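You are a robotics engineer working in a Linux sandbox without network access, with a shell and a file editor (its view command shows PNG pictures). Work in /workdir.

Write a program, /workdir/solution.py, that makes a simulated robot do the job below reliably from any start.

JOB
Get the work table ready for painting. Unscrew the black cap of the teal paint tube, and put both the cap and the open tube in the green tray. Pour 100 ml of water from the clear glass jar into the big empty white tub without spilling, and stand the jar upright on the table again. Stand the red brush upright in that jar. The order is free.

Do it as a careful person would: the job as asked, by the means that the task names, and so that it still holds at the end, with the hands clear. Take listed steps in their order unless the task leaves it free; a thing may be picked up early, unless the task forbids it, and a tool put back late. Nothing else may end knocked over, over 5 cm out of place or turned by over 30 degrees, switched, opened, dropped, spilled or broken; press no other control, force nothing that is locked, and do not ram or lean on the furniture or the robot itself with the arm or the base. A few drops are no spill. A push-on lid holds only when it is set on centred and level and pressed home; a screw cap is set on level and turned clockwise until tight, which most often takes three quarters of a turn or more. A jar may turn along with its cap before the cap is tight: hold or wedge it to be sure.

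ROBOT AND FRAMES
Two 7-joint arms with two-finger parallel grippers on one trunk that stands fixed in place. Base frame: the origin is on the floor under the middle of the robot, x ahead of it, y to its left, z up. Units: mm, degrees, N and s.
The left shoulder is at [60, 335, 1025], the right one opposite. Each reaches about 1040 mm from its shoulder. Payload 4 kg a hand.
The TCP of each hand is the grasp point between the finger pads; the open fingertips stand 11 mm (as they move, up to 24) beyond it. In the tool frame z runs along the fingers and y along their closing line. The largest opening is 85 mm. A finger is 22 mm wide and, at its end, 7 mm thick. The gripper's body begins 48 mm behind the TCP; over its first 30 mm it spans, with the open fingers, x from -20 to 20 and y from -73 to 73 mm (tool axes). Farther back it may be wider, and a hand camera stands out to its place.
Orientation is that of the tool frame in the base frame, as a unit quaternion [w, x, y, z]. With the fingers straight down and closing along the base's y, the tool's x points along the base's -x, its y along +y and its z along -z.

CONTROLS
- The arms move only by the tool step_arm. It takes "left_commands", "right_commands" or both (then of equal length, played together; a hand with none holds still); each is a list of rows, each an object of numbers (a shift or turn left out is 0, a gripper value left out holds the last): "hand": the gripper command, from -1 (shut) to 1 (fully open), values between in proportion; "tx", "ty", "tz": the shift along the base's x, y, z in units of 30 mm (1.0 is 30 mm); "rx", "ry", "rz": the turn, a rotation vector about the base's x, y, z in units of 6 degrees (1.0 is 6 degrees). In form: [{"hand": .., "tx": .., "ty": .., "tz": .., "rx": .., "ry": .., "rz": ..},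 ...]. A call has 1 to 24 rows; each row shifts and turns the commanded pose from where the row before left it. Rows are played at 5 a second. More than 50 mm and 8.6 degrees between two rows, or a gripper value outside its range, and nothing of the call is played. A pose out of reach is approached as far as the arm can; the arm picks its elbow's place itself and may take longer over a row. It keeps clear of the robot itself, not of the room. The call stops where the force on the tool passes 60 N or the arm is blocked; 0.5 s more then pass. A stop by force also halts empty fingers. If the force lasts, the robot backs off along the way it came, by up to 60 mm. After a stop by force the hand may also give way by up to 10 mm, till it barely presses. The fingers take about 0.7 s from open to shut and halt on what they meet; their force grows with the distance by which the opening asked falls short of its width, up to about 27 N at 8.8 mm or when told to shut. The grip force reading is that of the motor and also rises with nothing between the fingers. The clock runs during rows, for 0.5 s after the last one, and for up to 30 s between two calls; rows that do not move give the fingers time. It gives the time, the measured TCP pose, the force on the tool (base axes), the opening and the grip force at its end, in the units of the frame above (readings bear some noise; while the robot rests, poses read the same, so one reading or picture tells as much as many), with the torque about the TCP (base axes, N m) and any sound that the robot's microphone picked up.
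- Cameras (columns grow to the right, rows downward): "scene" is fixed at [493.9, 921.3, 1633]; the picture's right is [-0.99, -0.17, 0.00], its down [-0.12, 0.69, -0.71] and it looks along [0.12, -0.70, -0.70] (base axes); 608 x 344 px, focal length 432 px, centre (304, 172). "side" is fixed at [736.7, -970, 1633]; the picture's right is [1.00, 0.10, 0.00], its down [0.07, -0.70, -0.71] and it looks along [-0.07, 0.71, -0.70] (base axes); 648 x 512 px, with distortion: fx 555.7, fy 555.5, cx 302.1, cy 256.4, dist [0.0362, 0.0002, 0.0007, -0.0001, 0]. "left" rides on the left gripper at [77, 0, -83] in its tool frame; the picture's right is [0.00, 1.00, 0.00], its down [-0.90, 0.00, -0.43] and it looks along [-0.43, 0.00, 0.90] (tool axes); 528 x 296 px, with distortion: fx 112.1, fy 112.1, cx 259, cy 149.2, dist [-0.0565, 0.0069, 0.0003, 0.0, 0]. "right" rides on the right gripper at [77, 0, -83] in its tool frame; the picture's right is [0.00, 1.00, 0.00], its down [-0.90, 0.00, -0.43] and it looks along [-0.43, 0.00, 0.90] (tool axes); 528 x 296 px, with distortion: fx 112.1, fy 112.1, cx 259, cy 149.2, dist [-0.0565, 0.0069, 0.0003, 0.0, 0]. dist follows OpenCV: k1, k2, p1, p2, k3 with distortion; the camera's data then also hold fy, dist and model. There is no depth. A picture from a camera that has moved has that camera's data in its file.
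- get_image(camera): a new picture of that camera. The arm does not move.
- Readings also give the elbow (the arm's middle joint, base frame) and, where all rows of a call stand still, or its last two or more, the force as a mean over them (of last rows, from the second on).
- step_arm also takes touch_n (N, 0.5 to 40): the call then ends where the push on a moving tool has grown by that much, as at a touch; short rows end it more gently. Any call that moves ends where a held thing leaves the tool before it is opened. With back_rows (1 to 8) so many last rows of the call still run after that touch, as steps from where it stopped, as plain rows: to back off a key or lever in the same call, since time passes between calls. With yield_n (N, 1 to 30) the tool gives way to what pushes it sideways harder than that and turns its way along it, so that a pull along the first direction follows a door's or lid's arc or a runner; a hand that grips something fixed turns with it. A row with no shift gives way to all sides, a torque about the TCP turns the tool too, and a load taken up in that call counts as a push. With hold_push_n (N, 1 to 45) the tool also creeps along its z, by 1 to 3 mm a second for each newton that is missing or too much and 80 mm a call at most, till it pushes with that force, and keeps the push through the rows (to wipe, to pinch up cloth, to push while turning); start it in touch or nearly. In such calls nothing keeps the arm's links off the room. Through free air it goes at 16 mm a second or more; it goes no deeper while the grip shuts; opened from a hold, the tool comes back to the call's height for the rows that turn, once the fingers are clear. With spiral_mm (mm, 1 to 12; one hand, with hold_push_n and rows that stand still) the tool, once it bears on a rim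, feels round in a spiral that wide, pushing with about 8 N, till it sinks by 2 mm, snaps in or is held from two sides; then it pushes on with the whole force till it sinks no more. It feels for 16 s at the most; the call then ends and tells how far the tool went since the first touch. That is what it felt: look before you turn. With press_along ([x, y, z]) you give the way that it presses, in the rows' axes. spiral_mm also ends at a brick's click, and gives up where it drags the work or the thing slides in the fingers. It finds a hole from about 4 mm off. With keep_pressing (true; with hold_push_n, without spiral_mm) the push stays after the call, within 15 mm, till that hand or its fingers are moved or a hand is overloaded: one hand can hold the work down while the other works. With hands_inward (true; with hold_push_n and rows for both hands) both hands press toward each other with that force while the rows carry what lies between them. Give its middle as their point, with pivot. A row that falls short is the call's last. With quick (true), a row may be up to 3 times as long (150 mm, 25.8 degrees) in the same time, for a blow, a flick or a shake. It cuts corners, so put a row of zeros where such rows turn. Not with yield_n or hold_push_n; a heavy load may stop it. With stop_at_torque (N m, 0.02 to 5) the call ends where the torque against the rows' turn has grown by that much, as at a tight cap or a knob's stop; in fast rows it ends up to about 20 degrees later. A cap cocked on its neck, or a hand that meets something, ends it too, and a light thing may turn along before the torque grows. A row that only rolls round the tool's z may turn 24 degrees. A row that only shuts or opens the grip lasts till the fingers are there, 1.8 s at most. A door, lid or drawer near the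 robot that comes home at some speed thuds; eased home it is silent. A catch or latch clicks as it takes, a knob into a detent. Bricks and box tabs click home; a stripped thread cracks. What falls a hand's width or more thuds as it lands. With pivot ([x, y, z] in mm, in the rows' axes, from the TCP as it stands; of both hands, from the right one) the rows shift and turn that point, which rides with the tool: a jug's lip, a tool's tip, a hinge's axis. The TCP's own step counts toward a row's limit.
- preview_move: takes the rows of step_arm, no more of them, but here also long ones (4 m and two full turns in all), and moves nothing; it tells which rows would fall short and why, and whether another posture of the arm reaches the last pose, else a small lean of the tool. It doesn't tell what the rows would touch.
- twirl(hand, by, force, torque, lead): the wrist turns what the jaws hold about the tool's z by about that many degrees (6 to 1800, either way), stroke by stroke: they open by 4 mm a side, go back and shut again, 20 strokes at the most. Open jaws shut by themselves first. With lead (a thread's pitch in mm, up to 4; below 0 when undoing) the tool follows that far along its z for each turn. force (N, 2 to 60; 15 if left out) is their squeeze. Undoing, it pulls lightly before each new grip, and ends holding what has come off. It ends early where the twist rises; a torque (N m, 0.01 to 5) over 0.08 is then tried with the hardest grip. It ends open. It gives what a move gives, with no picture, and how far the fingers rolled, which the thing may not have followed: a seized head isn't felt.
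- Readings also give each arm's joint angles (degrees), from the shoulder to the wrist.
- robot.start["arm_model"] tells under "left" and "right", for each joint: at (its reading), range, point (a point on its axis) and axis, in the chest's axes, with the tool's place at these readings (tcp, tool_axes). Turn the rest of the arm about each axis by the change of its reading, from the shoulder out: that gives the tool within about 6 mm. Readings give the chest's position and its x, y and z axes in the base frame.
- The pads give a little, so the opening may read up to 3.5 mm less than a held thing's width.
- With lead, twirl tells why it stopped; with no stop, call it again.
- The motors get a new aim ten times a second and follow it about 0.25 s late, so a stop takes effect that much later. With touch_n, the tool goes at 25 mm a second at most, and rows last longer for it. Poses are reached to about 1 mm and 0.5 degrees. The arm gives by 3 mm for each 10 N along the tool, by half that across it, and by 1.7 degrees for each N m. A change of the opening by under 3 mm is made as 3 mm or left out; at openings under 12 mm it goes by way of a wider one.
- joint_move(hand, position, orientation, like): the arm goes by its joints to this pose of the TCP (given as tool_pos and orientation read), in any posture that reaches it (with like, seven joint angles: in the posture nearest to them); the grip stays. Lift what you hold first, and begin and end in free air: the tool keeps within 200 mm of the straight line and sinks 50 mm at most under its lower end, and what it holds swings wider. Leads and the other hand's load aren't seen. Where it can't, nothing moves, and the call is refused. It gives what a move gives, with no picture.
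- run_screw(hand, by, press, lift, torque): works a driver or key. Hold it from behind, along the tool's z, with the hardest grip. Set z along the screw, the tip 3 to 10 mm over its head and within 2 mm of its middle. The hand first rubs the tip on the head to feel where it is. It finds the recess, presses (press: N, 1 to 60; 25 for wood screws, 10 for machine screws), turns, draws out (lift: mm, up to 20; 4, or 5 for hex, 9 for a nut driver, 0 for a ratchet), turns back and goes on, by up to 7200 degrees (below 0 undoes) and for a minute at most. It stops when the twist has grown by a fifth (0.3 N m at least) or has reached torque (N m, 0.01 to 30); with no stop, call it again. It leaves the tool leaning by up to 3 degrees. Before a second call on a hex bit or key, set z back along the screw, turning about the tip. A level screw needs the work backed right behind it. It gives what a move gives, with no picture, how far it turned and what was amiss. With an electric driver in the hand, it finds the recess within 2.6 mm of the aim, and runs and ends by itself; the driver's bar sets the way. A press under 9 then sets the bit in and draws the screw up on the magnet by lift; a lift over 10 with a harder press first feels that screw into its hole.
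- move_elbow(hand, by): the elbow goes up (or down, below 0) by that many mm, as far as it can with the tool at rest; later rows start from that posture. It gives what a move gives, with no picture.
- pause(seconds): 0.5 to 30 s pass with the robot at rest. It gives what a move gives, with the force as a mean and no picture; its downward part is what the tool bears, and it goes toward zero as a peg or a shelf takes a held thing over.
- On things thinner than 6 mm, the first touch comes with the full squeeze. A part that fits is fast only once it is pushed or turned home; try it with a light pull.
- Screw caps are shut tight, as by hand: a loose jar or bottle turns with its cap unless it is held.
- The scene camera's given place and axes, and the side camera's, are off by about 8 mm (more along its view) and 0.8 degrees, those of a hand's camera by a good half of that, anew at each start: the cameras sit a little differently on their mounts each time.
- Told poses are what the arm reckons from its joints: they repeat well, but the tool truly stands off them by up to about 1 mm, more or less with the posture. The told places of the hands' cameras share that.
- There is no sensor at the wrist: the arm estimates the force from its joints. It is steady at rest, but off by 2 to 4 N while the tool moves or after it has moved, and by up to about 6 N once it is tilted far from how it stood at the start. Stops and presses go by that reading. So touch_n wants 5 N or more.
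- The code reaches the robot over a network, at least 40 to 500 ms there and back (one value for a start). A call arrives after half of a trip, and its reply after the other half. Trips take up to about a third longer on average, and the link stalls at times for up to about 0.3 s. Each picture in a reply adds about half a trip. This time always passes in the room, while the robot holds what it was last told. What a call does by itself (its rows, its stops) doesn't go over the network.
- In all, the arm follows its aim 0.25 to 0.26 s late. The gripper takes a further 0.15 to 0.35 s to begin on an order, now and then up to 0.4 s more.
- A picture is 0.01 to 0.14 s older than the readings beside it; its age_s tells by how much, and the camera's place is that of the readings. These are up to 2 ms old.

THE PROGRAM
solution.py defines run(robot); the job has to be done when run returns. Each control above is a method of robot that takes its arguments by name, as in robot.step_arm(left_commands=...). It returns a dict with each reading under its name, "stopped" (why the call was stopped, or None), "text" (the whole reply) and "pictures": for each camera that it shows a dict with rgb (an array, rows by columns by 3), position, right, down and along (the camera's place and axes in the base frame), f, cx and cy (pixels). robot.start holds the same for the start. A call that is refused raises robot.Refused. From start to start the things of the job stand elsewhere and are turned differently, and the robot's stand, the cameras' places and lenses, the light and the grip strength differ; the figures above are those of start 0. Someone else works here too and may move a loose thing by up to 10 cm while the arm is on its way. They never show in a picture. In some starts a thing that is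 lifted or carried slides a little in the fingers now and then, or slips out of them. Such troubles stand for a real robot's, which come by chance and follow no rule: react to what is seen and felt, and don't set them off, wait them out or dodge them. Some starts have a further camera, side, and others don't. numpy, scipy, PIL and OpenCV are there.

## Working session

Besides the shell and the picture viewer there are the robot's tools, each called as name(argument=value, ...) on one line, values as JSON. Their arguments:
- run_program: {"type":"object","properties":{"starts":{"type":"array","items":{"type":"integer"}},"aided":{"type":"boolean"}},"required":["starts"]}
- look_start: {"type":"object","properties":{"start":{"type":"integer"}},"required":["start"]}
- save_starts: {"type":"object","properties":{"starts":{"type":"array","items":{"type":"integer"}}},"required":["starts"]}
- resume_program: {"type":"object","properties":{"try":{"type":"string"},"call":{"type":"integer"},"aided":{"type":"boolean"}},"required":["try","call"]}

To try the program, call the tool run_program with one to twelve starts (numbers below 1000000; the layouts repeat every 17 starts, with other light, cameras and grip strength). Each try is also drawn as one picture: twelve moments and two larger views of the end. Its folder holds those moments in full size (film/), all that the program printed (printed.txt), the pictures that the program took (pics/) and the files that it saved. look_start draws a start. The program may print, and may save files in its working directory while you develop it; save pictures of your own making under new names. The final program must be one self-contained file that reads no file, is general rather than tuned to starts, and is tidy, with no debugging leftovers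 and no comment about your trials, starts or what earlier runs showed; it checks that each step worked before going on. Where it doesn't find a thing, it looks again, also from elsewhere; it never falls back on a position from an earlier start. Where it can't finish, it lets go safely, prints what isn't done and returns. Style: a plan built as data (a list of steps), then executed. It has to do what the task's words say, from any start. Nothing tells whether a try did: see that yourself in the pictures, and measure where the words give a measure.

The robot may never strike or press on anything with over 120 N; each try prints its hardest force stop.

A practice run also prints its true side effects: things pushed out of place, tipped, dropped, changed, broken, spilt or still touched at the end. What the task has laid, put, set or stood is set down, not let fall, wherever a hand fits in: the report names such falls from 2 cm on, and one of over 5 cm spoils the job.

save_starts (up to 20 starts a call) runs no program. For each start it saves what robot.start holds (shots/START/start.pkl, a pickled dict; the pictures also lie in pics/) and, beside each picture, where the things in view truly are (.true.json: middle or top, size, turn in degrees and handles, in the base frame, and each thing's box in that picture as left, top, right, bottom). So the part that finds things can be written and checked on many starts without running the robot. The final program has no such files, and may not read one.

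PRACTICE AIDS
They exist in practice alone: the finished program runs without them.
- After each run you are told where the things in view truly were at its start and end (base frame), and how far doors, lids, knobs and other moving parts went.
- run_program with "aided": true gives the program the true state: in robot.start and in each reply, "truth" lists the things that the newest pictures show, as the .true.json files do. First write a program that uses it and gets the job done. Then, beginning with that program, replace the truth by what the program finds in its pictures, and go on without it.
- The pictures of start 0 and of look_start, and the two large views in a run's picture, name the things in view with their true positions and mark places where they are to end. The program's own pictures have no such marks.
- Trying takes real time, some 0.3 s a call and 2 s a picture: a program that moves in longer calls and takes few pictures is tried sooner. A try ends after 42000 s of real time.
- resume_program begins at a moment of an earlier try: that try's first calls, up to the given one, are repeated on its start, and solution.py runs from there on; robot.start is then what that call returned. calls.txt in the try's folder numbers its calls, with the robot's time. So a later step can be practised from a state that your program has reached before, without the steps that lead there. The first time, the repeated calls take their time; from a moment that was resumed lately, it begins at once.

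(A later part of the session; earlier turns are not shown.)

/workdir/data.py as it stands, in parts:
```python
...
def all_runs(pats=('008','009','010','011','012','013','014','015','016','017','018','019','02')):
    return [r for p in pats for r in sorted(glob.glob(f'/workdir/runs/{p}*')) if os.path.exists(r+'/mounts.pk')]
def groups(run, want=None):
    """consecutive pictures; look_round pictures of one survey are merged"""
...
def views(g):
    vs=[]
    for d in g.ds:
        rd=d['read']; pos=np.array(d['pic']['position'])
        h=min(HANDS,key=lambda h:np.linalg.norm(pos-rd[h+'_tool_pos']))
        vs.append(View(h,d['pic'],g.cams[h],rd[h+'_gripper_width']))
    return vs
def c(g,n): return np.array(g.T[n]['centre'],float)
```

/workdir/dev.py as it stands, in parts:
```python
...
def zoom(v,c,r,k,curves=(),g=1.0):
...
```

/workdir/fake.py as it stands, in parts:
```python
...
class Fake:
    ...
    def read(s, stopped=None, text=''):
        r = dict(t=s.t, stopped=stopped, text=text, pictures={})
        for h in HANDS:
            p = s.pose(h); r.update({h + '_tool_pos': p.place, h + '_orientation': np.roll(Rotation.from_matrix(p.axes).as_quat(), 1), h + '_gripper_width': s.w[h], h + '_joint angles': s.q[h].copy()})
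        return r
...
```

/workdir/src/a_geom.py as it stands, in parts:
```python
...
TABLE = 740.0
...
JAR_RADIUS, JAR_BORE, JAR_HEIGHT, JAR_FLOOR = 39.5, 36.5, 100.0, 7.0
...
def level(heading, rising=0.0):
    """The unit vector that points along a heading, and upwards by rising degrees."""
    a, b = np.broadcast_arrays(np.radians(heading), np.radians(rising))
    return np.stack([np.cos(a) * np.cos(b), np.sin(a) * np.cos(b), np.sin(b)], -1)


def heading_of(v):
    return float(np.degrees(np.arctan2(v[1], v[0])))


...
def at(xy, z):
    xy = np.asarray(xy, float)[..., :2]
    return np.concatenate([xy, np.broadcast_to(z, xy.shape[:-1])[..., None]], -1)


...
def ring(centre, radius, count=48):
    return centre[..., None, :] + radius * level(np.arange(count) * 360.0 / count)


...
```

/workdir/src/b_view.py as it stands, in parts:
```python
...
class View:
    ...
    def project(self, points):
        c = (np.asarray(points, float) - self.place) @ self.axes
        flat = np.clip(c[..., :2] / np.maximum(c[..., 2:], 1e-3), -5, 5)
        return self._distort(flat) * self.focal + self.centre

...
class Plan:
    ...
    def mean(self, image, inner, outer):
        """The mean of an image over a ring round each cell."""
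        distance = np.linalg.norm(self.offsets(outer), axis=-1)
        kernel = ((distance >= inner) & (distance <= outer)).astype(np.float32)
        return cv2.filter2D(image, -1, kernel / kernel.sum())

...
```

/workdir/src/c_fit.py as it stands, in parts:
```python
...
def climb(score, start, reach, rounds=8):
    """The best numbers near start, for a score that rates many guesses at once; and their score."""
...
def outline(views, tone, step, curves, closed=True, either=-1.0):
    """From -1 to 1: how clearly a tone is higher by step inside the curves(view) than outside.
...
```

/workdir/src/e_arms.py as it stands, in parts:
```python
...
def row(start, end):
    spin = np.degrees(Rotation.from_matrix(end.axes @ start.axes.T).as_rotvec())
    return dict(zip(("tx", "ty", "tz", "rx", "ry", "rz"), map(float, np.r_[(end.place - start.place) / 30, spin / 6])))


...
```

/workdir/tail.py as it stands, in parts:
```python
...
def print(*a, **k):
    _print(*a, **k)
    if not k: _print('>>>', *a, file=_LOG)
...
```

run_program(starts=[64,74,75,76,77,78,79,80,81,82,83,84], aided=true)

```text
start 64: the program ran to its end; ended at 177 s after 120 calls; force stops 0; side effects: water jar tipped; spilled 250 ml or g; water jar is still touched; brush is still touched; something was spilt; picture: runs/013_start64/film.png
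truly, at the start (base frame, mm): paint tube middle [587.0, -127.0, 754.0], turned 90.0 degrees; letter tray middle [565.0, -391.0, 757.0], turned 13.0 degrees; rinsing jar middle [443.0, -92.0, 790.0], turned 115.0 degrees; mixing tub middle [505.0, 253.0, 819.0], turned 87.0 degrees; work table top [800.0, 0.0, 740.0], turned 0.0 degrees; flat brush middle [871.0, 70.0, 855.0], turned 110.0 degrees
truly, at the end (base frame, mm): paint tube middle [592.0, -131.0, 754.0], turned 83.0 degrees; letter tray middle [565.0, -391.0, 757.0], turned 13.0 degrees; rinsing jar middle [544.0, 0.0, 970.0], turned 8.0 degrees; mixing tub middle [505.0, 253.0, 819.0], turned 87.0 degrees; work table top [800.0, 0.0, 740.0], turned 0.0 degrees; flat brush middle [587.0, 386.0, 1062.0], turned 93.0 degrees; tube cap middle [650.0, -83.0, 760.0], turned 83.0 degrees; yellow paint pot lid middle [715.0, -80.0, 789.0], turned -90.0 degrees; gesso pot lid middle [710.0, 108.0, 789.0], turned -90.0 degrees; green paint pot lid middle [750.0, 12.0, 789.0], turned -90.0 degrees; yellow paint pot middle [715.0, -80.0, 766.0], turned -90.0 degrees; gesso pot middle [710.0, 108.0, 766.0], turned -90.0 degrees; green paint pot middle [750.0, 12.0, 766.0], turned -90.0 degrees; varnish pot lid middle [745.0, 210.0, 789.0], turned -90.0 degrees; small spray bottle trigger middle [880.0, 274.0, 920.0], turned to -0.0 degrees (shut 0.0, open 20.0); brush pot middle [845.0, 60.0, 792.0], turned 0.0 degrees
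truly, parts that move: small spray bottle trigger turns from 0 (shut) to 20 (open) degrees: -0 at the start, -0 to -0 on the way, -0 at the end
The jar has given -0 ml.
The brush leans in the jar by 14 degrees.
The brush has moved.
The brush has moved.
The brush leans in the jar by 8 degrees.
The job is done.

start 74: the program ran to its end; ended at 212 s after 113 calls; force stops 0; side effects: water jar tipped; spilled 249 ml or g; water jar is still touched; brush is still touched; something was spilt; picture: runs/013_start74/film.png
truly, at the start (base frame, mm): paint tube middle [587.0, -77.0, 754.0], turned 90.0 degrees; letter tray middle [780.0, -260.0, 757.0], turned 90.0 degrees; rinsing jar middle [571.0, 166.0, 790.0], turned -1.0 degrees; mixing tub middle [546.0, 357.0, 819.0], turned 173.0 degrees; work table top [800.0, 50.0, 740.0], turned 0.0 degrees; flat brush middle [871.0, 120.0, 855.0], turned 110.0 degrees; tube cap middle [640.0, -23.0, 760.0], turned 90.0 degrees; yellow paint pot lid middle [715.0, -30.0, 789.0], turned -90.0 degrees
truly, at the end (base frame, mm): paint tube middle [581.0, -71.0, 754.0], turned 82.0 degrees; letter tray middle [780.0, -260.0, 757.0], turned 90.0 degrees; rinsing jar middle [544.0, 1.0, 970.0], turned 122.0 degrees; mixing tub middle [546.0, 357.0, 819.0], turned 173.0 degrees; work table top [800.0, 50.0, 740.0], turned 0.0 degrees; flat brush middle [590.0, 386.0, 1066.0], turned 95.0 degrees; tube cap middle [641.0, -24.0, 760.0], turned 82.0 degrees; yellow paint pot lid middle [715.0, -30.0, 789.0], turned -90.0 degrees; yellow paint pot middle [715.0, -30.0, 766.0], turned -90.0 degrees; green paint pot lid middle [750.0, 62.0, 789.0], turned -90.0 degrees; gesso pot lid middle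 [710.0, 158.0, 789.0], turned -90.0 degrees; green paint pot middle [750.0, 62.0, 766.0], turned -90.0 degrees; gesso pot middle [710.0, 158.0, 766.0], turned -90.0 degrees; small spray bottle trigger middle [880.0, 324.0, 920.0], turned to -0.0 degrees (shut 0.0, open 20.0); brush pot middle [845.0, 110.0, 792.0], turned 0.0 degrees; varnish pot lid middle [745.0, 260.0, 789.0], turned -90.0 degrees
truly, parts that move: small spray bottle trigger turns from 0 (shut) to 20 (open) degrees: -0 at the start, -0 to -0 on the way, -0 at the end
The jar has given 3 ml.
The brush leans in the jar by 11 degrees.
The brush leans in the jar by 7 degrees.
The job is done.

start 75: the program ran to its end; ended at 188 s after 126 calls; force stops 0; side effects: water jar tipped; spilled 250 ml or g; water jar is still touched; brush is still touched; something was spilt; picture: runs/013_start75/film.png
truly, at the start (base frame, mm): paint tube middle [537.0, -177.0, 754.0], turned 90.0 degrees; letter tray middle [730.0, -360.0, 757.0], turned 90.0 degrees; rinsing jar middle [408.0, 55.0, 790.0], turned 133.0 degrees; mixing tub middle [459.0, 375.0, 819.0], turned 107.0 degrees; work table top [750.0, -50.0, 740.0], turned 0.0 degrees; flat brush middle [821.0, 20.0, 855.0], turned 110.0 degrees; tube cap middle [590.0, -123.0, 760.0], turned 90.0 degrees; yellow paint pot lid middle [665.0, -130.0, 789.0], turned -90.0 degrees
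truly, at the end (base frame, mm): paint tube middle [537.0, -178.0, 754.0], turned 84.0 degrees; letter tray middle [730.0, -360.0, 757.0], turned 90.0 degrees; rinsing jar middle [542.0, -3.0, 968.0], turned -1.0 degrees; mixing tub middle [459.0, 375.0, 819.0], turned 107.0 degrees; work table top [750.0, -50.0, 740.0], turned 0.0 degrees; flat brush middle [595.0, 383.0, 1063.0], turned 94.0 degrees; gesso pot lid middle [660.0, 58.0, 789.0], turned -90.0 degrees; green paint pot lid middle [700.0, -38.0, 789.0], turned -90.0 degrees; tube cap middle [595.0, -130.0, 760.0], turned 84.0 degrees; yellow paint pot lid middle [665.0, -130.0, 789.0], turned -90.0 degrees; gesso pot middle [660.0, 58.0, 766.0], turned -90.0 degrees; green paint pot middle [700.0, -38.0, 766.0], turned -90.0 degrees; yellow paint pot middle [665.0, -130.0, 766.0], turned -90.0 degrees; varnish pot lid middle [695.0, 160.0, 789.0], turned -90.0 degrees; varnish pot middle [695.0, 160.0, 766.0], turned -90.0 degrees; brush pot middle [795.0, 10.0, 792.0], turned 0.0 degrees
truly, parts that move: small spray bottle trigger turns from 0 (shut) to 20 (open) degrees: -0 at the start, -0 to -0 on the way, -0 at the end
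The jar has given -20 ml.
The brush leans in the jar by 3 degrees.
The brush has moved.
The brush has moved.
The brush has moved.
The brush leans in the jar by 9 degrees.
The brush has moved.
The job is done.

start 76: the program ran to its end; ended at 170 s after 117 calls; force stops 0; side effects: water jar tipped; spilled 249 ml or g; water jar is still touched; brush is still touched; something was spilt; picture: runs/013_start76/film.png
truly, at the start (base frame, mm): paint tube middle [587.0, -127.0, 754.0], turned 90.0 degrees; letter tray middle [780.0, -310.0, 757.0], turned 90.0 degrees; rinsing jar middle [450.0, 69.0, 790.0], turned 73.0 degrees; mixing tub middle [491.0, 415.0, 819.0], turned 115.0 degrees; work table top [800.0, 0.0, 740.0], turned 0.0 degrees; flat brush middle [871.0, 70.0, 855.0], turned 110.0 degrees; gesso pot lid middle [710.0, 108.0, 789.0], turned -90.0 degrees
truly, at the end (base frame, mm): paint tube middle [596.0, -136.0, 754.0], turned 80.0 degrees; letter tray middle [780.0, -310.0, 757.0], turned 90.0 degrees; rinsing jar middle [543.0, -1.0, 969.0], turned 32.0 degrees; mixing tub middle [491.0, 415.0, 819.0], turned 115.0 degrees; work table top [800.0, 0.0, 740.0], turned 0.0 degrees; flat brush middle [589.0, 385.0, 1065.0], turned 75.0 degrees; tube cap middle [656.0, -91.0, 760.0], turned 80.0 degrees; yellow paint pot lid middle [715.0, -80.0, 789.0], turned -90.0 degrees; gesso pot lid middle [710.0, 108.0, 789.0], turned -90.0 degrees; green paint pot lid middle [750.0, 12.0, 789.0], turned -90.0 degrees; yellow paint pot middle [715.0, -80.0, 766.0], turned -90.0 degrees; gesso pot middle [710.0, 108.0, 766.0], turned -90.0 degrees; green paint pot middle [750.0, 12.0, 766.0], turned -90.0 degrees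; varnish pot lid middle [745.0, 210.0, 789.0], turned -90.0 degrees; small spray bottle trigger middle [880.0, 274.0, 920.0], turned to -0.0 degrees (shut 0.0, open 20.0); brush pot middle [845.0, 60.0, 792.0], turned 0.0 degrees
truly, parts that move: small spray bottle trigger turns from 0 (shut) to 20 (open) degrees: -0 at the start, -0 to -0 on the way, -0 at the end
The jar has given 17 ml.
The brush leans in the jar by 11 degrees.
The brush leans in the jar by 2 degrees.
The brush has moved.
The job is done.

start 77: the program ran to its end; ended at 183 s after 113 calls; force stops 0; side effects: water jar tipped; spilled 250 ml or g; water jar is still touched; brush is still touched; something was spilt; picture: runs/013_start77/film.png
truly, at the start (base frame, mm): paint tube middle [587.0, -177.0, 754.0], turned 90.0 degrees; letter tray middle [780.0, -360.0, 757.0], turned 90.0 degrees; rinsing jar middle [461.0, 20.0, 790.0], turned 23.0 degrees; mixing tub middle [540.0, 248.0, 819.0], turned -51.0 degrees; work table top [800.0, -50.0, 740.0], turned 0.0 degrees; flat brush middle [871.0, 20.0, 855.0], turned 110.0 degrees
truly, at the end (base frame, mm): paint tube middle [587.0, -177.0, 754.0], turned 90.0 degrees; letter tray middle [780.0, -360.0, 757.0], turned 90.0 degrees; rinsing jar middle [542.0, -1.0, 971.0], turned 100.0 degrees; mixing tub middle [540.0, 248.0, 819.0], turned -51.0 degrees; work table top [800.0, -50.0, 740.0], turned 0.0 degrees; flat brush middle [584.0, 387.0, 1064.0], turned 93.0 degrees; gesso pot lid middle [710.0, 58.0, 789.0], turned -90.0 degrees; tube cap middle [640.0, -123.0, 760.0], turned 90.0 degrees; green paint pot lid middle [750.0, -38.0, 789.0], turned -90.0 degrees; yellow paint pot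 lid middle [715.0, -130.0, 789.0], turned -90.0 degrees; gesso pot middle [710.0, 58.0, 766.0], turned -90.0 degrees; green paint pot middle [750.0, -38.0, 766.0], turned -90.0 degrees; yellow paint pot middle [715.0, -130.0, 766.0], turned -90.0 degrees; varnish pot lid middle [745.0, 160.0, 789.0], turned -90.0 degrees; varnish pot middle [745.0, 160.0, 766.0], turned -90.0 degrees; brush pot middle [846.0, 10.0, 792.0], turned 0.0 degrees
truly, parts that move: small spray bottle trigger turns from 0 (shut) to 20 (open) degrees: -0 at the start, -0 to -0 on the way, -0 at the end
The jar has given -3 ml.
The brush leans in the jar by 13 degrees.
The brush leans in the jar by 12 degrees.
The job is done.

start 78: the program ran to its end; ended at 154 s after 98 calls; force stops 0; side effects: none; picture: runs/013_start78/film.png
truly, at the start (base frame, mm): paint tube middle [587.0, -127.0, 754.0], turned 90.0 degrees; letter tray middle [693.0, -433.0, 757.0], turned 18.0 degrees; rinsing jar middle [510.0, 12.0, 790.0], turned 94.0 degrees; mixing tub middle [489.0, 226.0, 819.0], turned -72.0 degrees; work table top [800.0, 0.0, 740.0], turned 0.0 degrees; flat brush middle [871.0, 70.0, 855.0], turned 110.0 degrees
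truly, at the end (base frame, mm): paint tube middle [587.0, -127.0, 754.0], turned 90.0 degrees; letter tray middle [693.0, -433.0, 757.0], turned 18.0 degrees; rinsing jar middle [548.0, 11.0, 790.0], turned 94.0 degrees; mixing tub middle [489.0, 226.0, 819.0], turned -72.0 degrees; work table top [800.0, 0.0, 740.0], turned 0.0 degrees; flat brush middle [722.0, 369.0, 745.0], turned -82.0 degrees; lid middle [760.0, 705.0, 893.0], turned -40.0 degrees; fan plug middle [775.0, 545.0, 784.0], turned 0.0 degrees; paint bottle middle [760.0, 705.0, 799.0], turned -40.0 degrees; sponge middle [735.0, 320.0, 756.0]; lid middle [822.0, 735.0, 863.0], turned -48.0 degrees
truly, parts that move: small spray bottle trigger turns from 0 (shut) to 20 (open) degrees: -0 at the start, -0 to -0 on the way, -0 at the end
The jar has given -3 ml.
The brush leans in the jar by 15 degrees.
The brush leans in the jar by 7 degrees.
Setback in 'dump': the right hand fell short (stopped in row 1 (left hand): the held thing left the tool; the commanded pose is now the measured one).
The brush is out of the left hand.
Not done: dump.

start 79: the program ran to its end; ended at 215 s after 108 calls; force stops 0; side effects: water jar broken; spilled 250 ml or g; mixing tub was pushed out of place; something was spilt; picture: runs/013_start79/film.png
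truly, at the start (base frame, mm): paint tube middle [537.0, -177.0, 754.0], turned 90.0 degrees; letter tray middle [667.0, -410.0, 757.0], turned 2.0 degrees; rinsing jar middle [534.0, 36.0, 790.0], turned -72.0 degrees; mixing tub middle [491.0, 379.0, 819.0], turned 47.0 degrees; work table top [750.0, -50.0, 740.0], turned 0.0 degrees; flat brush middle [821.0, 20.0, 855.0], turned 110.0 degrees; gesso pot lid middle [660.0, 58.0, 789.0], turned -90.0 degrees; varnish pot lid middle [695.0, 160.0, 789.0], turned -90.0 degrees; tube cap middle [590.0, -123.0, 760.0], turned 90.0 degrees; yellow paint pot lid middle [665.0, -130.0, 789.0], turned -90.0 degrees; gesso pot middle [660.0, 58.0, 766.0], turned -90.0 degrees; varnish pot middle [695.0, 160.0, 766.0], turned -90.0 degrees; small spray bottle trigger middle [830.0, 224.0, 920.0], turned to -0.0 degrees (shut 0.0, open 20.0); yellow paint pot middle [665.0, -130.0, 766.0], turned -90.0 degrees; sponge middle [685.0, 270.0, 756.0]
truly, at the end (base frame, mm): paint tube middle [537.0, -177.0, 754.0], turned 90.0 degrees; letter tray middle [667.0, -410.0, 757.0], turned 2.0 degrees; rinsing jar middle [27846.0, 5331.0, -60045.0], turned -70.0 degrees; mixing tub middle [467.0, 427.0, 819.0], turned 36.0 degrees; work table top [750.0, -50.0, 740.0], turned 0.0 degrees; flat brush middle [821.0, 20.0, 855.0], turned 110.0 degrees; texture paste jar middle [730.0, 665.0, 1102.0], turned 0.0 degrees; lid middle [710.0, 655.0, 893.0], turned -40.0 degrees; fan plug middle [725.0, 495.0, 784.0], turned 0.0 degrees; paint bottle middle [710.0, 655.0, 799.0], turned -40.0 degrees; lid middle [772.0, 685.0, 863.0], turned -48.0 degrees; texture paste jar middle [830.0, 677.0, 1102.0], turned 0.0 degrees; lid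 middle [834.0, 655.0, 913.0], turned -56.0 degrees; sponge middle [707.0, 331.0, 756.0]; paint bottle middle [772.0, 685.0, 784.0], turned -48.0 degrees
truly, parts that move: small spray bottle trigger turns from 0 (shut) to 20 (open) degrees: -0 at the start, -0 to -0 on the way, -0 at the end
Setback in 'pour the water': the right hand fell short (stopped in row 9 (right hand): the held thing left the tool; the commanded pose is now the measured one).
The jar is out of the right hand.
Setback in 'pour the water': the jar has not been found.
Setback in 'stand the brush in the jar': the jar has not been found.
Setback in 'stand the brush in the jar': the jar has not been found.
Setback in 'slump': the brush is not to be seen where it was.
Setback in 'away': the brush is not to be seen where it was.
Setback in 'dump': the jar has not been found.
Not done: pour the water; stand the jar on the table; stand the brush in the jar; slump; straighten the brush; away; dump.

start 80: the program ran to its end; ended at 156 s after 113 calls; force stops 0; side effects: water jar tipped; spilled 250 ml or g; water jar is still touched; brush is still touched; something was spilt; picture: runs/013_start80/film.png
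truly, at the start (base frame, mm): paint tube middle [537.0, -127.0, 754.0], turned 90.0 degrees; letter tray middle [651.0, -392.0, 757.0], turned 19.0 degrees; rinsing jar middle [482.0, 45.0, 790.0], turned 32.0 degrees; mixing tub middle [481.0, 307.0, 819.0], turned 115.0 degrees; work table top [750.0, 0.0, 740.0], turned 0.0 degrees; flat brush middle [821.0, 70.0, 855.0], turned 110.0 degrees; tube cap middle [590.0, -73.0, 760.0], turned 90.0 degrees; yellow paint pot lid middle [665.0, -80.0, 789.0], turned -90.0 degrees; yellow paint pot middle [665.0, -80.0, 766.0], turned -90.0 degrees; gesso pot lid middle [660.0, 108.0, 789.0], turned -90.0 degrees; varnish pot lid middle [695.0, 210.0, 789.0], turned -90.0 degrees
truly, at the end (base frame, mm): paint tube middle [537.0, -127.0, 754.0], turned 90.0 degrees; letter tray middle [651.0, -392.0, 757.0], turned 19.0 degrees; rinsing jar middle [549.0, -6.0, 971.0], turned 91.0 degrees; mixing tub middle [481.0, 307.0, 819.0], turned 115.0 degrees; work table top [750.0, 0.0, 740.0], turned 0.0 degrees; flat brush middle [594.0, 383.0, 1063.0], turned 81.0 degrees; tube cap middle [590.0, -73.0, 760.0], turned 90.0 degrees; yellow paint pot lid middle [665.0, -80.0, 789.0], turned -90.0 degrees; green paint pot lid middle [700.0, 12.0, 789.0], turned -90.0 degrees; gesso pot lid middle [660.0, 108.0, 789.0], turned -90.0 degrees; yellow paint pot middle [665.0, -80.0, 766.0], turned -90.0 degrees; green paint pot middle [700.0, 12.0, 766.0], turned -90.0 degrees; gesso pot middle [660.0, 108.0, 766.0], turned -90.0 degrees; varnish pot lid middle [695.0, 210.0, 789.0], turned -90.0 degrees; small spray bottle trigger middle [830.0, 274.0, 920.0], turned to -0.0 degrees (shut 0.0, open 20.0); brush pot middle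 [795.0, 60.0, 792.0], turned 0.0 degrees
truly, parts that move: small spray bottle trigger turns from 0 (shut) to 20 (open) degrees: -0 at the start, -0 to -0 on the way, -0 at the end
The jar has given 2 ml.
The brush leans in the jar by 9 degrees.
The brush leans in the jar by 3 degrees.
The job is done.

start 81: the program ran to its end; ended at 179 s after 126 calls; force stops 0; side effects: water jar tipped; spilled 249 ml or g; water jar is still touched; brush is still touched; something was spilt; picture: runs/013_start81/film.png
truly, at the start (base frame, mm): paint tube middle [587.0, -127.0, 754.0], turned 90.0 degrees; letter tray middle [565.0, -391.0, 757.0], turned 13.0 degrees; rinsing jar middle [443.0, -92.0, 790.0], turned 115.0 degrees; mixing tub middle [505.0, 253.0, 819.0], turned 87.0 degrees; work table top [800.0, 0.0, 740.0], turned 0.0 degrees; flat brush middle [871.0, 70.0, 855.0], turned 110.0 degrees
truly, at the end (base frame, mm): paint tube middle [591.0, -130.0, 754.0], turned 84.0 degrees; letter tray middle [565.0, -391.0, 757.0], turned 13.0 degrees; rinsing jar middle [544.0, -2.0, 970.0], turned 8.0 degrees; mixing tub middle [505.0, 253.0, 819.0], turned 87.0 degrees; work table top [800.0, 0.0, 740.0], turned 0.0 degrees; flat brush middle [600.0, 380.0, 1067.0], turned 62.0 degrees; tube cap middle [648.0, -81.0, 760.0], turned 84.0 degrees; yellow paint pot lid middle [715.0, -80.0, 789.0], turned -90.0 degrees; gesso pot lid middle [710.0, 108.0, 789.0], turned -90.0 degrees; green paint pot lid middle [750.0, 12.0, 789.0], turned -90.0 degrees; yellow paint pot middle [715.0, -80.0, 766.0], turned -90.0 degrees; gesso pot middle [710.0, 108.0, 766.0], turned -90.0 degrees; green paint pot middle [750.0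, 12.0, 766.0], turned -90.0 degrees; varnish pot lid middle [745.0, 210.0, 789.0], turned -90.0 degrees; small spray bottle trigger middle [880.0, 274.0, 920.0], turned to -0.0 degrees (shut 0.0, open 20.0); brush pot middle [845.0, 60.0, 792.0], turned 0.0 degrees
truly, parts that move: small spray bottle trigger turns from 0 (shut) to 20 (open) degrees: -0 at the start, -0 to -0 on the way, -0 at the end
The jar has given -4 ml.
The brush leans in the jar by 11 degrees.
The brush leans in the jar by 35 degrees.
The brush leans in the jar by 19 degrees.
The job is done.

start 82: the program ran to its end; ended at 176 s after 116 calls; force stops 0; side effects: water jar tipped; spilled 249 ml or g; water jar is still touched; brush is still touched; something was spilt; picture: runs/013_start82/film.png
truly, at the start (base frame, mm): paint tube middle [587.0, -77.0, 754.0], turned 90.0 degrees; letter tray middle [734.0, -356.0, 757.0], turned -90.0 degrees; rinsing jar middle [447.0, 158.0, 790.0], turned 37.0 degrees; mixing tub middle [502.0, 377.0, 819.0], turned 155.0 degrees; work table top [800.0, 50.0, 740.0], turned 0.0 degrees; flat brush middle [871.0, 120.0, 855.0], turned 110.0 degrees
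truly, at the end (base frame, mm): paint tube middle [572.0, -60.0, 754.0], turned 69.0 degrees; letter tray middle [734.0, -356.0, 757.0], turned -90.0 degrees; rinsing jar middle [542.0, -1.0, 973.0], turned 82.0 degrees; mixing tub middle [502.0, 377.0, 819.0], turned 155.0 degrees; work table top [800.0, 50.0, 740.0], turned 0.0 degrees; flat brush middle [591.0, 385.0, 1065.0], turned 95.0 degrees; tube cap middle [640.0, -28.0, 760.0], turned 69.0 degrees; yellow paint pot lid middle [715.0, -30.0, 789.0], turned -90.0 degrees; yellow paint pot middle [715.0, -30.0, 766.0], turned -90.0 degrees; green paint pot lid middle [750.0, 62.0, 789.0], turned -90.0 degrees; gesso pot lid middle [710.0, 158.0, 789.0], turned -90.0 degrees; green paint pot middle [750.0, 62.0, 766.0], turned -90.0 degrees; gesso pot middle [710.0, 158.0, 766.0], turned -90.0 degrees; small spray bottle trigger middle [880.0, 324.0, 920.0], turned to -0.0 degrees (shut 0.0, open 20.0); varnish pot lid middle [745.0, 260.0, 789.0], turned -90.0 degrees; brush pot middle [845.0, 110.0, 792.0], turned 0.0 degrees
truly, parts that move: small spray bottle trigger turns from 0 (shut) to 20 (open) degrees: -0 at the start, -0 to -0 on the way, -0 at the end
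The jar has given 5 ml.
The brush leans in the jar by 12 degrees.
The brush has moved.
The brush leans in the jar by 1 degrees.
The job is done.

start 83: the program ran to its end; ended at 186 s after 114 calls; force stops 0; side effects: water jar tipped; spilled 250 ml or g; water jar is still touched; brush is still touched; something was spilt; picture: runs/013_start83/film.png
truly, at the start (base frame, mm): paint tube middle [587.0, -127.0, 754.0], turned 90.0 degrees; letter tray middle [763.0, -375.0, 757.0], turned -87.0 degrees; rinsing jar middle [491.0, 35.0, 790.0], turned 14.0 degrees; mixing tub middle [505.0, 364.0, 819.0], turned -9.0 degrees; work table top [800.0, 0.0, 740.0], turned 0.0 degrees; flat brush middle [871.0, 70.0, 855.0], turned 110.0 degrees; gesso pot lid middle [710.0, 108.0, 789.0], turned -90.0 degrees; gesso pot middle [710.0, 108.0, 766.0], turned -90.0 degrees; varnish pot lid middle [745.0, 210.0, 789.0], turned -90.0 degrees; tube cap middle [640.0, -73.0, 760.0], turned 90.0 degrees
truly, at the end (base frame, mm): paint tube middle [587.0, -127.0, 754.0], turned 90.0 degrees; letter tray middle [763.0, -375.0, 757.0], turned -87.0 degrees; rinsing jar middle [549.0, -5.0, 971.0], turned 101.0 degrees; mixing tub middle [505.0, 364.0, 819.0], turned -9.0 degrees; work table top [800.0, 0.0, 740.0], turned 0.0 degrees; flat brush middle [584.0, 387.0, 1065.0], turned 61.0 degrees; tube cap middle [640.0, -73.0, 760.0], turned 90.0 degrees; yellow paint pot lid middle [715.0, -80.0, 789.0], turned -90.0 degrees; gesso pot lid middle [710.0, 108.0, 789.0], turned -90.0 degrees; green paint pot lid middle [750.0, 12.0, 789.0], turned -90.0 degrees; yellow paint pot middle [715.0, -80.0, 766.0], turned -90.0 degrees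; gesso pot middle [710.0, 108.0, 766.0], turned -90.0 degrees; green paint pot middle [750.0, 12.0, 766.0], turned -90.0 degrees; varnish pot lid middle [745.0, 210.0, 789.0], turned -90.0 degrees; small spray bottle trigger middle [880.0, 274.0, 920.0], turned to -0.0 degrees (shut 0.0, open 20.0); brush pot middle [845.0, 60.0, 792.0], turned 0.0 degrees
truly, parts that move: small spray bottle trigger turns from 0 (shut) to 20 (open) degrees: -0 at the start, -0 to -0 on the way, -0 at the end
The jar has given -5 ml.
The brush leans in the jar by 8 degrees.
The brush leans in the jar by 2 degrees.
The job is done.

start 84: the program ran to its end; ended at 207 s after 128 calls; force stops 0; side effects: water jar tipped; spilled 250 ml or g; water jar is still touched; brush is still touched; something was spilt; picture: runs/013_start84/film.png
truly, at the start (base frame, mm): paint tube middle [587.0, -77.0, 754.0], turned 90.0 degrees; letter tray middle [679.0, -382.0, 757.0], turned -91.0 degrees; rinsing jar middle [552.0, 233.0, 790.0], turned 118.0 degrees; mixing tub middle [496.0, 474.0, 819.0], turned -39.0 degrees; work table top [800.0, 50.0, 740.0], turned 0.0 degrees; flat brush middle [871.0, 120.0, 855.0], turned 110.0 degrees
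truly, at the end (base frame, mm): paint tube middle [582.0, -72.0, 754.0], turned 83.0 degrees; letter tray middle [679.0, -382.0, 757.0], turned -91.0 degrees; rinsing jar middle [543.0, 1.0, 970.0], turned -4.0 degrees; mixing tub middle [496.0, 474.0, 819.0], turned -39.0 degrees; work table top [800.0, 50.0, 740.0], turned 0.0 degrees; flat brush middle [598.0, 381.0, 1065.0], turned 114.0 degrees; tube cap middle [641.0, -24.0, 760.0], turned 83.0 degrees; yellow paint pot lid middle [715.0, -30.0, 789.0], turned -90.0 degrees; yellow paint pot middle [715.0, -30.0, 766.0], turned -90.0 degrees; green paint pot lid middle [750.0, 62.0, 789.0], turned -90.0 degrees; gesso pot lid middle [710.0, 158.0, 789.0], turned -90.0 degrees; green paint pot middle [750.0, 62.0, 766.0], turned -90.0 degrees; gesso pot middle [710.0, 158.0, 766.0], turned -90.0 degrees; small spray bottle trigger middle [880.0, 324.0, 920.0], turned to -0.0 degrees (shut 0.0, open 20.0); varnish pot lid middle [745.0, 260.0, 789.0], turned -90.0 degrees; brush pot middle [845.0, 110.0, 792.0], turned 0.0 degrees
truly, parts that move: small spray bottle trigger turns from 0 (shut) to 20 (open) degrees: -0 at the start, -0 to -0 on the way, -0 at the end
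The jar has slid down in the fingers.
The jar has given -4 ml.
The brush leans in the jar by 12 degrees.
The brush leans in the jar by 16 degrees.
The job is done.
```

```bash
cd /workdir; cat > lg2.py <<'EOF'
import sys,re
L=open(sys.argv[1]+'/log.txt').read().split('\n'); pat=sys.argv[2]; n=int(sys.argv[3]) if len(sys.argv)>3 else 40
idx=[i for i,l in enumerate(L) if re.search(pat,l)]; i=idx[int(sys.argv[4]) if len(sys.argv)>4 else 0]
for l in L[i:i+n]:
    l=re.sub(r' +',' ',l).replace('[ ','[').replace(' ]',']').replace('look<look<','').replace('move<','').replace('<stand_brush','').replace(' h0.0 r90.0','')
    l=re.sub(r' \d\.\d\ds$','',l); l=re.sub(r' q\[[^]]*\]','',l)
    l=l.replace('stopped in row','row').replace('the force on the tool changed by as much as was asked','touch')
    print(l[:230])
EOF
echo == 79; python3 lg2.py runs/013_start79 "feel<grasp<take_jar" 5; echo == 84; python3 lg2.py runs/013_start84 "feel<grasp<take_jar" 14;  echo == 78; python3 lg2.py runs/013_start78 "left the tool" 2 ; grep -B6 "left the tool" runs/013_start78/log.txt | head -7 | cut -c1-150; for s in 75 76; do echo == $s; python3 lg2.py runs/013_start$s "water_height" 22 | grep -E "water_h|find_|img|grip|STOP"; done
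```

```text
== 79
24 t49.4 rows13 feel<grasp<take_jar r[532 31 798] w85.3 g0 F[0 0 0] 
25 t51.4 rows1 grip<grasp<take_jar r[532 31 798] w79.3 g23 F[-1 0 1] 
26 t54.0 rows24 pour r[531 31 981] w58.8 g2 F[-1 1 0] STOP row 9 (right hand): the held thing left the tool; the commanded pose is now the measured one ['heard: thud', 'row 9 (right hand): the held thing left the tool; the command
>>> Setback in 'pour the water': the right hand fell short (row 9 (right hand): the held thing left the tool; the commanded pose is now the measured one).
27 t55.8 pause take_note_of_losses<regroup 
== 84
24 t46.0 rows13 feel<grasp<take_jar r[550 229 797] w85.3 g0 F[-3 0 -4] 
25 t48.6 rows1 grip<grasp<take_jar r[551 228 798] w77.9 g42 F[0 1 -3] 
26 t54.4 rows22 pour r[511 456 1022] w77.9 g43 F[-2 0 -8] 
27 img right see_held_jar jar[514 463 969]/0
 find_held_jar [513.4 461.4 924.2] q0.47
>>> The jar has slid down in the fingers.
28 t58.8 rows17 put_back<pour r[586 228 888] w77.9 g43 F[-3 0 -7] 
29 t61.0 rows8 feel<set_down<put_back r[585 228 849] w77.9 g43 F[-2 0 -9] 
30 t62.9 rows10 feel<set_down<put_back r[586 228 843] w77.9 g43 F[-2 1 -6] STOP row 6 (right hand): touch; the commanded pose now lies on the row's line, as far along as the tool got ["row 6 (right hand): touch; the commanded pose
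31 t64.9 rows1 grip<open_fingers<put_back r[585 229 842] w85.3 g0 F[-2 1 -3] 
32 t66.7 rows5 put_back<pour r[546 143 923] w85.3 g0 F[-2 0 -5] 
33 t68.0 rows3 take_jar<pour r[546 144 1000] w85.3 g0 F[-2 -1 -5] 
34 t69.4 joint_move swing<take_jar<pour r[532 140 1011] w85.3 g0 F[-4 0 -4] 
35 t70.9 rows4 close_in<take_jar r[542 156 883] w85.3 g0 F[-3 0 -5] 
== 78
89 t134.5 rows13 move l[600 380 1120] w0.0 g25 F[1 -3 -2] STOP row 13 (left hand): the held thing left the tool; the commanded pose is now the measured one ['heard: thud', 'row 13 (left hand): the held thing left the tool; the com
90 t135.3 rows2 move r[590 -203 976] w85.2 g0 F[-1 3 -3] STOP row 1 (left hand): the held thing left the tool; the commanded pose is now the measured one ['row 1 (left hand): the held thing left the tool; the commanded pose is now
84 img left look<look<close_in 
85 img right look<look<close_in 
     find_brush [576.8 -29.8 961.5] h-32.0 r83.3 q0.83  0.21s
86 t128.6 rows12 feel<grasp l[571 -26 908] w40.0 g0 F[ 0 -2  1] q[-14  51 -50 101 -24  12  76]  
87 t130.0 rows1 grip<grasp l[571 -26 908] w7.6 g31 F[ 0 -2  0] q[-14  51 -50 101 -24  12  76]  
88 t131.0 rows2 move l[571 -26 919] w7.6 g30 F[-1 -2 -2] q[-15  50 -51 101 -24  13  76]  
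89 t134.5 rows13 move l[ 600  380 1120] w0.0 g25 F[ 1 -3 -2] q[-57  13 -41 101 -39  39  70] STOP stopped in row 13 (left hand): the held thing left th
== 75
 water_height 63.4
25 t48.0 rows1 grip<grasp<take_jar r[407 51 798] w77.5 g25 F[3 2 4] 
28 img right see_held_jar jar[481 361 1008]/4
 find_held_jar [481.5 362.5 958.1] q0.62
29 img left pour 
 find_tub [461.3 376.2 740.] q0.87
32 t64.6 rows10 feel<set_down<stand_jar r[444 51 804] w77.2 g24 F[2 2 -3] STOP row 7 (right hand): touch; the commanded pose now lies on the row's line, as far along as the tool got ["row 7 (right hand): touch; the commanded pose 
33 t65.8 rows1 grip<open_fingers<stand_jar r[443 51 804] w85.2 g0 F[2 2 1] 
35 img right gauge jar[444 59 790]/0
 find_jar [443.6 60.7 740.] q0.47 w61.1
 water_height 68.2
38 img left close_in 
== 76
 water_height 65.7
25 t47.1 rows1 grip<grasp<take_jar r[449 63 798] w78.4 g26 F[1 0 0] 
28 img right see_held_jar jar[514 404 1012]/0
 find_held_jar [513.7 404.2 960.9] q0.75
29 img left pour 
 find_tub [493.2 414.4 740.] q0.87
32 t64.0 rows10 feel<set_down<stand_jar r[485 63 799] w77.1 g24 F[1 1 -3] STOP row 9 (right hand): touch; the commanded pose now lies on the row's line, as far along as the tool got ["row 9 (right hand): touch; the commanded pose 
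33 t65.2 rows1 grip<open_fingers<stand_jar r[485 63 799] w85.1 g0 F[1 0 0] 
35 img right gauge jar[486 69 790]/0
 find_jar [485.5 68.5 740.] q0.44 w63.5
 water_height 61.7
38 img left close_in 
```

View /workdir/runs/013_start79/film.png

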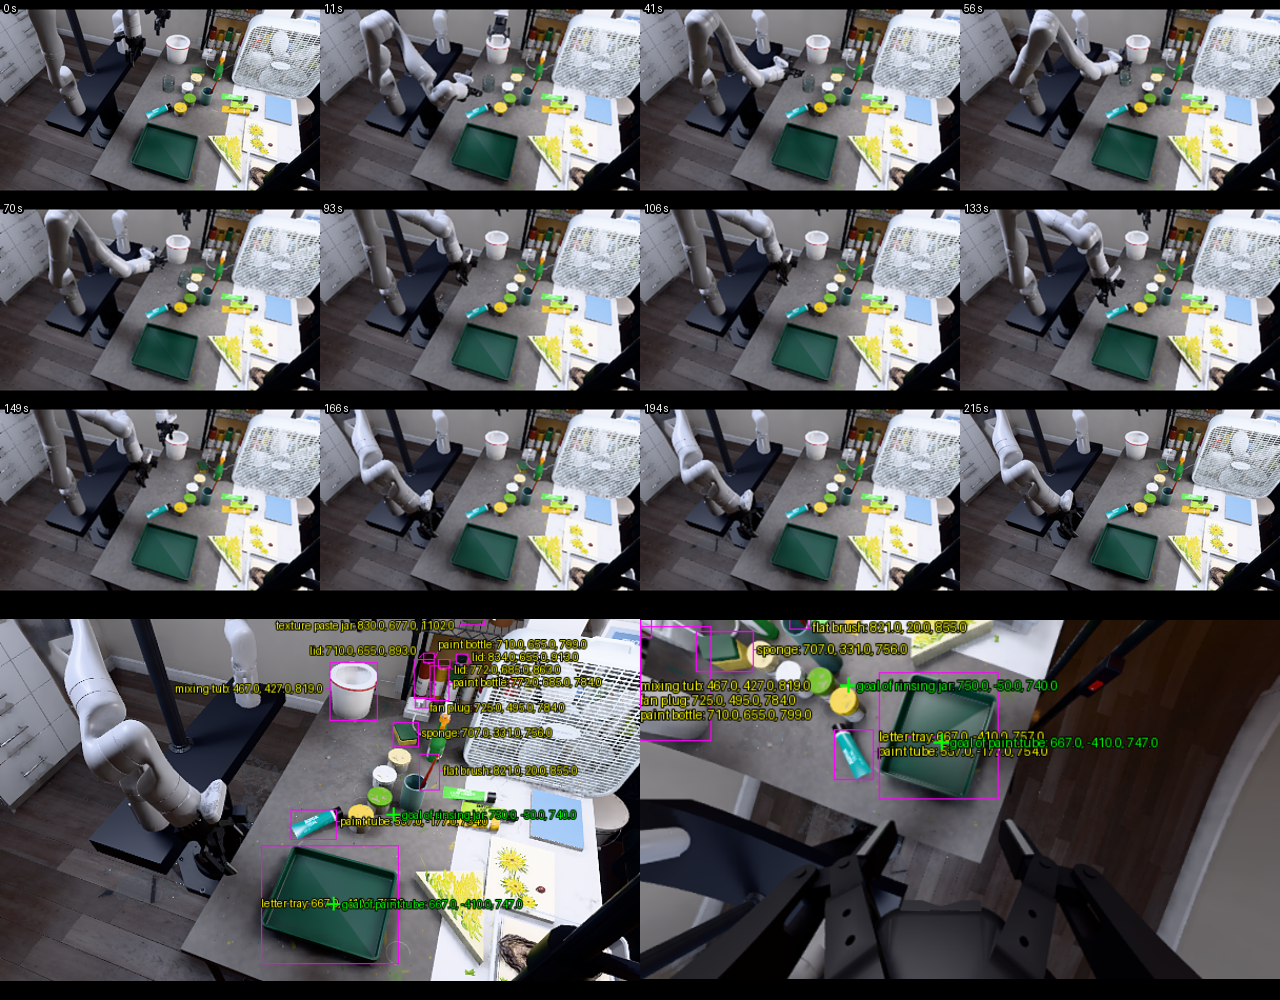

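```bash
cd /workdir && cat > e17.py <<'EOF'
from data import *
ims=[]
for s in (75,76,82):
    r=f'runs/013_start{s}'; row=[]
    gs=groups(r)
    fs=[g for g in gs if g.who in ('gauge','')]
    print(s,[(g.who,g.ns) for g in gs][-10:])
    for g in [g for g in gs if g.who=='gauge']+gs[-8:-1][2:]:
        v=views(g)[-1]; j=c(g,'jar'); px=v.project(at(j,815))
        row.append(zoom(v,px,(55,55),2))
    ims.append(np.hstack(row))
cv2.imwrite('v/a.png',np.vstack(ims))
EOF
python3 e17.py
```

```text
75 [('close_in', [106]), ('close_in', [108]), ('look', [110]), ('look', [112]), ('look', [114]), ('look', [116]), ('look', [118]), ('look', [120]), ('look', [123]), ('look', [125])]
76 [('close_in', [97]), ('close_in', [99]), ('look', [101]), ('look', [103]), ('look', [105]), ('look', [107]), ('look', [109]), ('look', [111]), ('look', [114]), ('look', [116])]
82 [('close_in', [96]), ('close_in', [98]), ('look', [100]), ('look', [102]), ('look', [104]), ('look', [106]), ('look', [108]), ('look', [110]), ('look', [113]), ('look', [115])]
```

View /workdir/v/a.png

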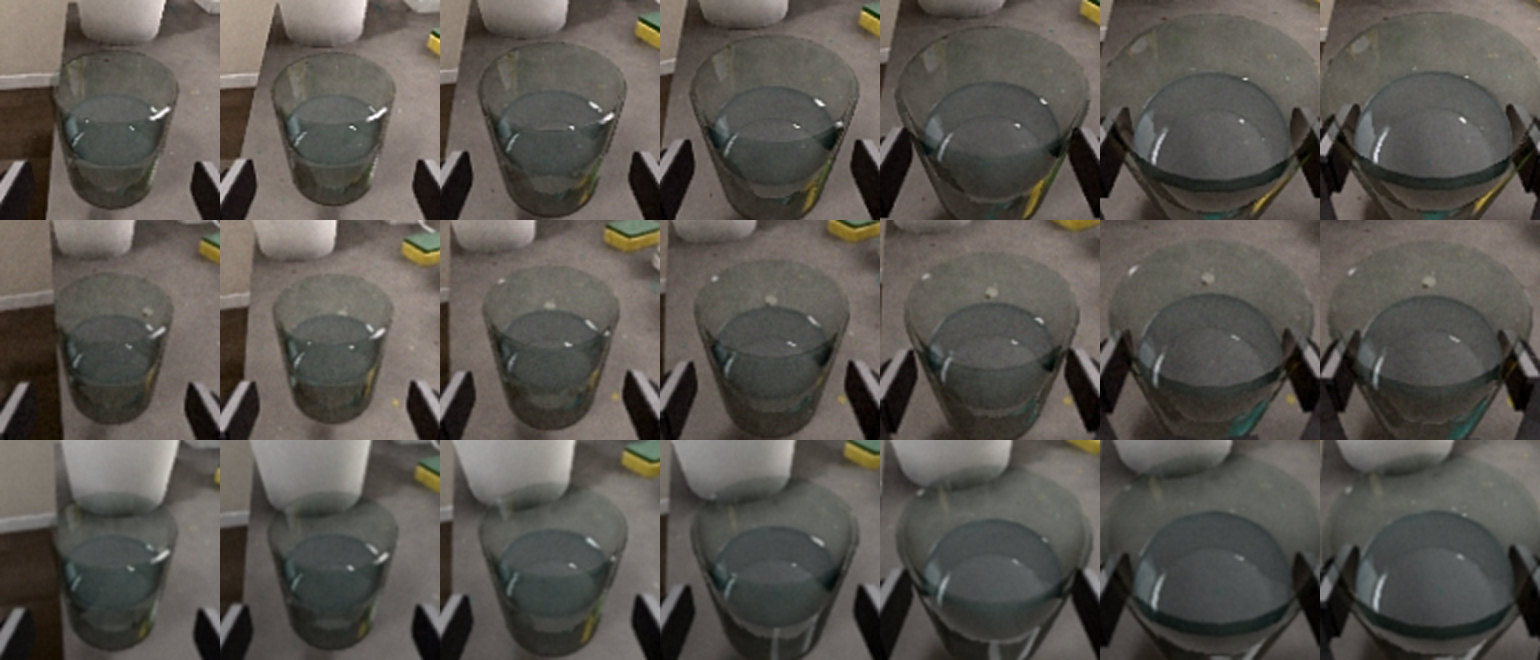

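```bash
cd /workdir && cat > e18.py <<'EOF'
from data import *
from multiprocessing import Pool
def far(view,c,R,span=75): return c[:,None]+R*level(heading_of(c[0]-view.place)+np.linspace(-span,span,48))
def near(view,c,R,span=45): return c[:,None]+R*level(heading_of(view.place-c[0])+np.linspace(-span,span,32))
def disc(vs,g,step=0.25,tone="blue"): return outline(vs,tone,step,lambda v: ring(at(g,TABLE+g[:,2]),JAR_BORE,96))
def rimf(vs,g,step=0.12): return outline(vs,"green",step,lambda v: far(v,at(g,TABLE+g[:,3]),JAR_RADIUS),closed=False)
def rimd(vs,g,step=0.3): return outline(vs,"dark",step,lambda v: far(v,at(g,TABLE+g[:,3]),JAR_RADIUS,100),closed=False)
def est(vs,j):
    g,_=climb(lambda g:disc(vs,g),[*j[:2],64],[3,3,4],10)
    zs=np.arange(90,110,0.1); G=np.c_[np.tile(g,(len(zs),1)),zs]
    a=zs[rimf(vs,G).argmax()]; b=zs[(rimf(vs,G)+rimd(vs,G)).argmax()]
    h,_=climb(lambda g:disc(vs,g)+rimf(vs,g)+0.5*rimd(vs,g),[*g,b],[1,1,1.5,1.5],10)
    return g[2],g[2]+100-a,g[2]+100-b,h[2]+100-h[3]
SETS={'62':[1],'30':[3],'15':[4],'0':[5],'held':[6],'62+0':[1,5],'62+30+0':[1,3,5],'30+0':[3,5],'all':[0,1,2,3,4,5]}
def one(r):
    gs=groups(r); L=[g for g in gs if g.who=='look'][-8:]
    if len(L)<8 or '79' in r or '78' in r: return None
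    vs=[views(g)[-1] for g in L]; j=c(L[0],'jar')
    return [est([vs[i] for i in s],j) for s in SETS.values()]
with Pool(2) as p: R=np.array([x for x in p.map(one,all_runs(('013',))) if x is not None])
print(R.shape)
for k,n in enumerate(SETS): print(n.ljust(8),'mean',R[:,k].mean(0),'sd',R[:,k].std(0))
print(R[:,-1].T)
EOF
python3 e18.py
```

```text
(10, 9, 4)
62       mean [62.39 62.24 62.16 62.11] sd [1.56 0.99 1.55 1.45]
30       mean [62.8  62.07 63.03 62.83] sd [0.92 2.73 1.11 0.6 ]
15       mean [63.3  63.11 63.24 63.23] sd [1.26 0.64 1.37 1.  ]
0        mean [63.45 63.03 63.13 63.  ] sd [1.45 0.43 1.11 0.54]
held     mean [62.22 62.69 62.65 62.73] sd [1.05 0.66 1.03 0.88]
62+0     mean [63.35 62.8  62.9  62.79] sd [1.43 0.52 1.14 0.86]
62+30+0  mean [63.19 62.82 62.93 62.84] sd [1.31 0.42 1.04 0.69]
30+0     mean [63.22 62.99 63.21 62.95] sd [1.   0.31 1.18 0.39]
all      mean [62.9  62.67 62.8  62.68] sd [0.99 0.47 1.19 0.75]
[[61.72 63.34 63.53 62.15 62.17 63.23 61.36 64.47 62.8  64.26]
 [62.12 63.84 62.83 62.55 62.47 62.53 62.16 62.87 62.4  62.96]
 [61.82 64.74 62.13 62.05 62.27 62.03 62.16 62.77 62.6  65.46]
 [62.08 64.52 62.33 62.38 62.15 62.27 62.3  62.83 62.32 63.65]]
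```

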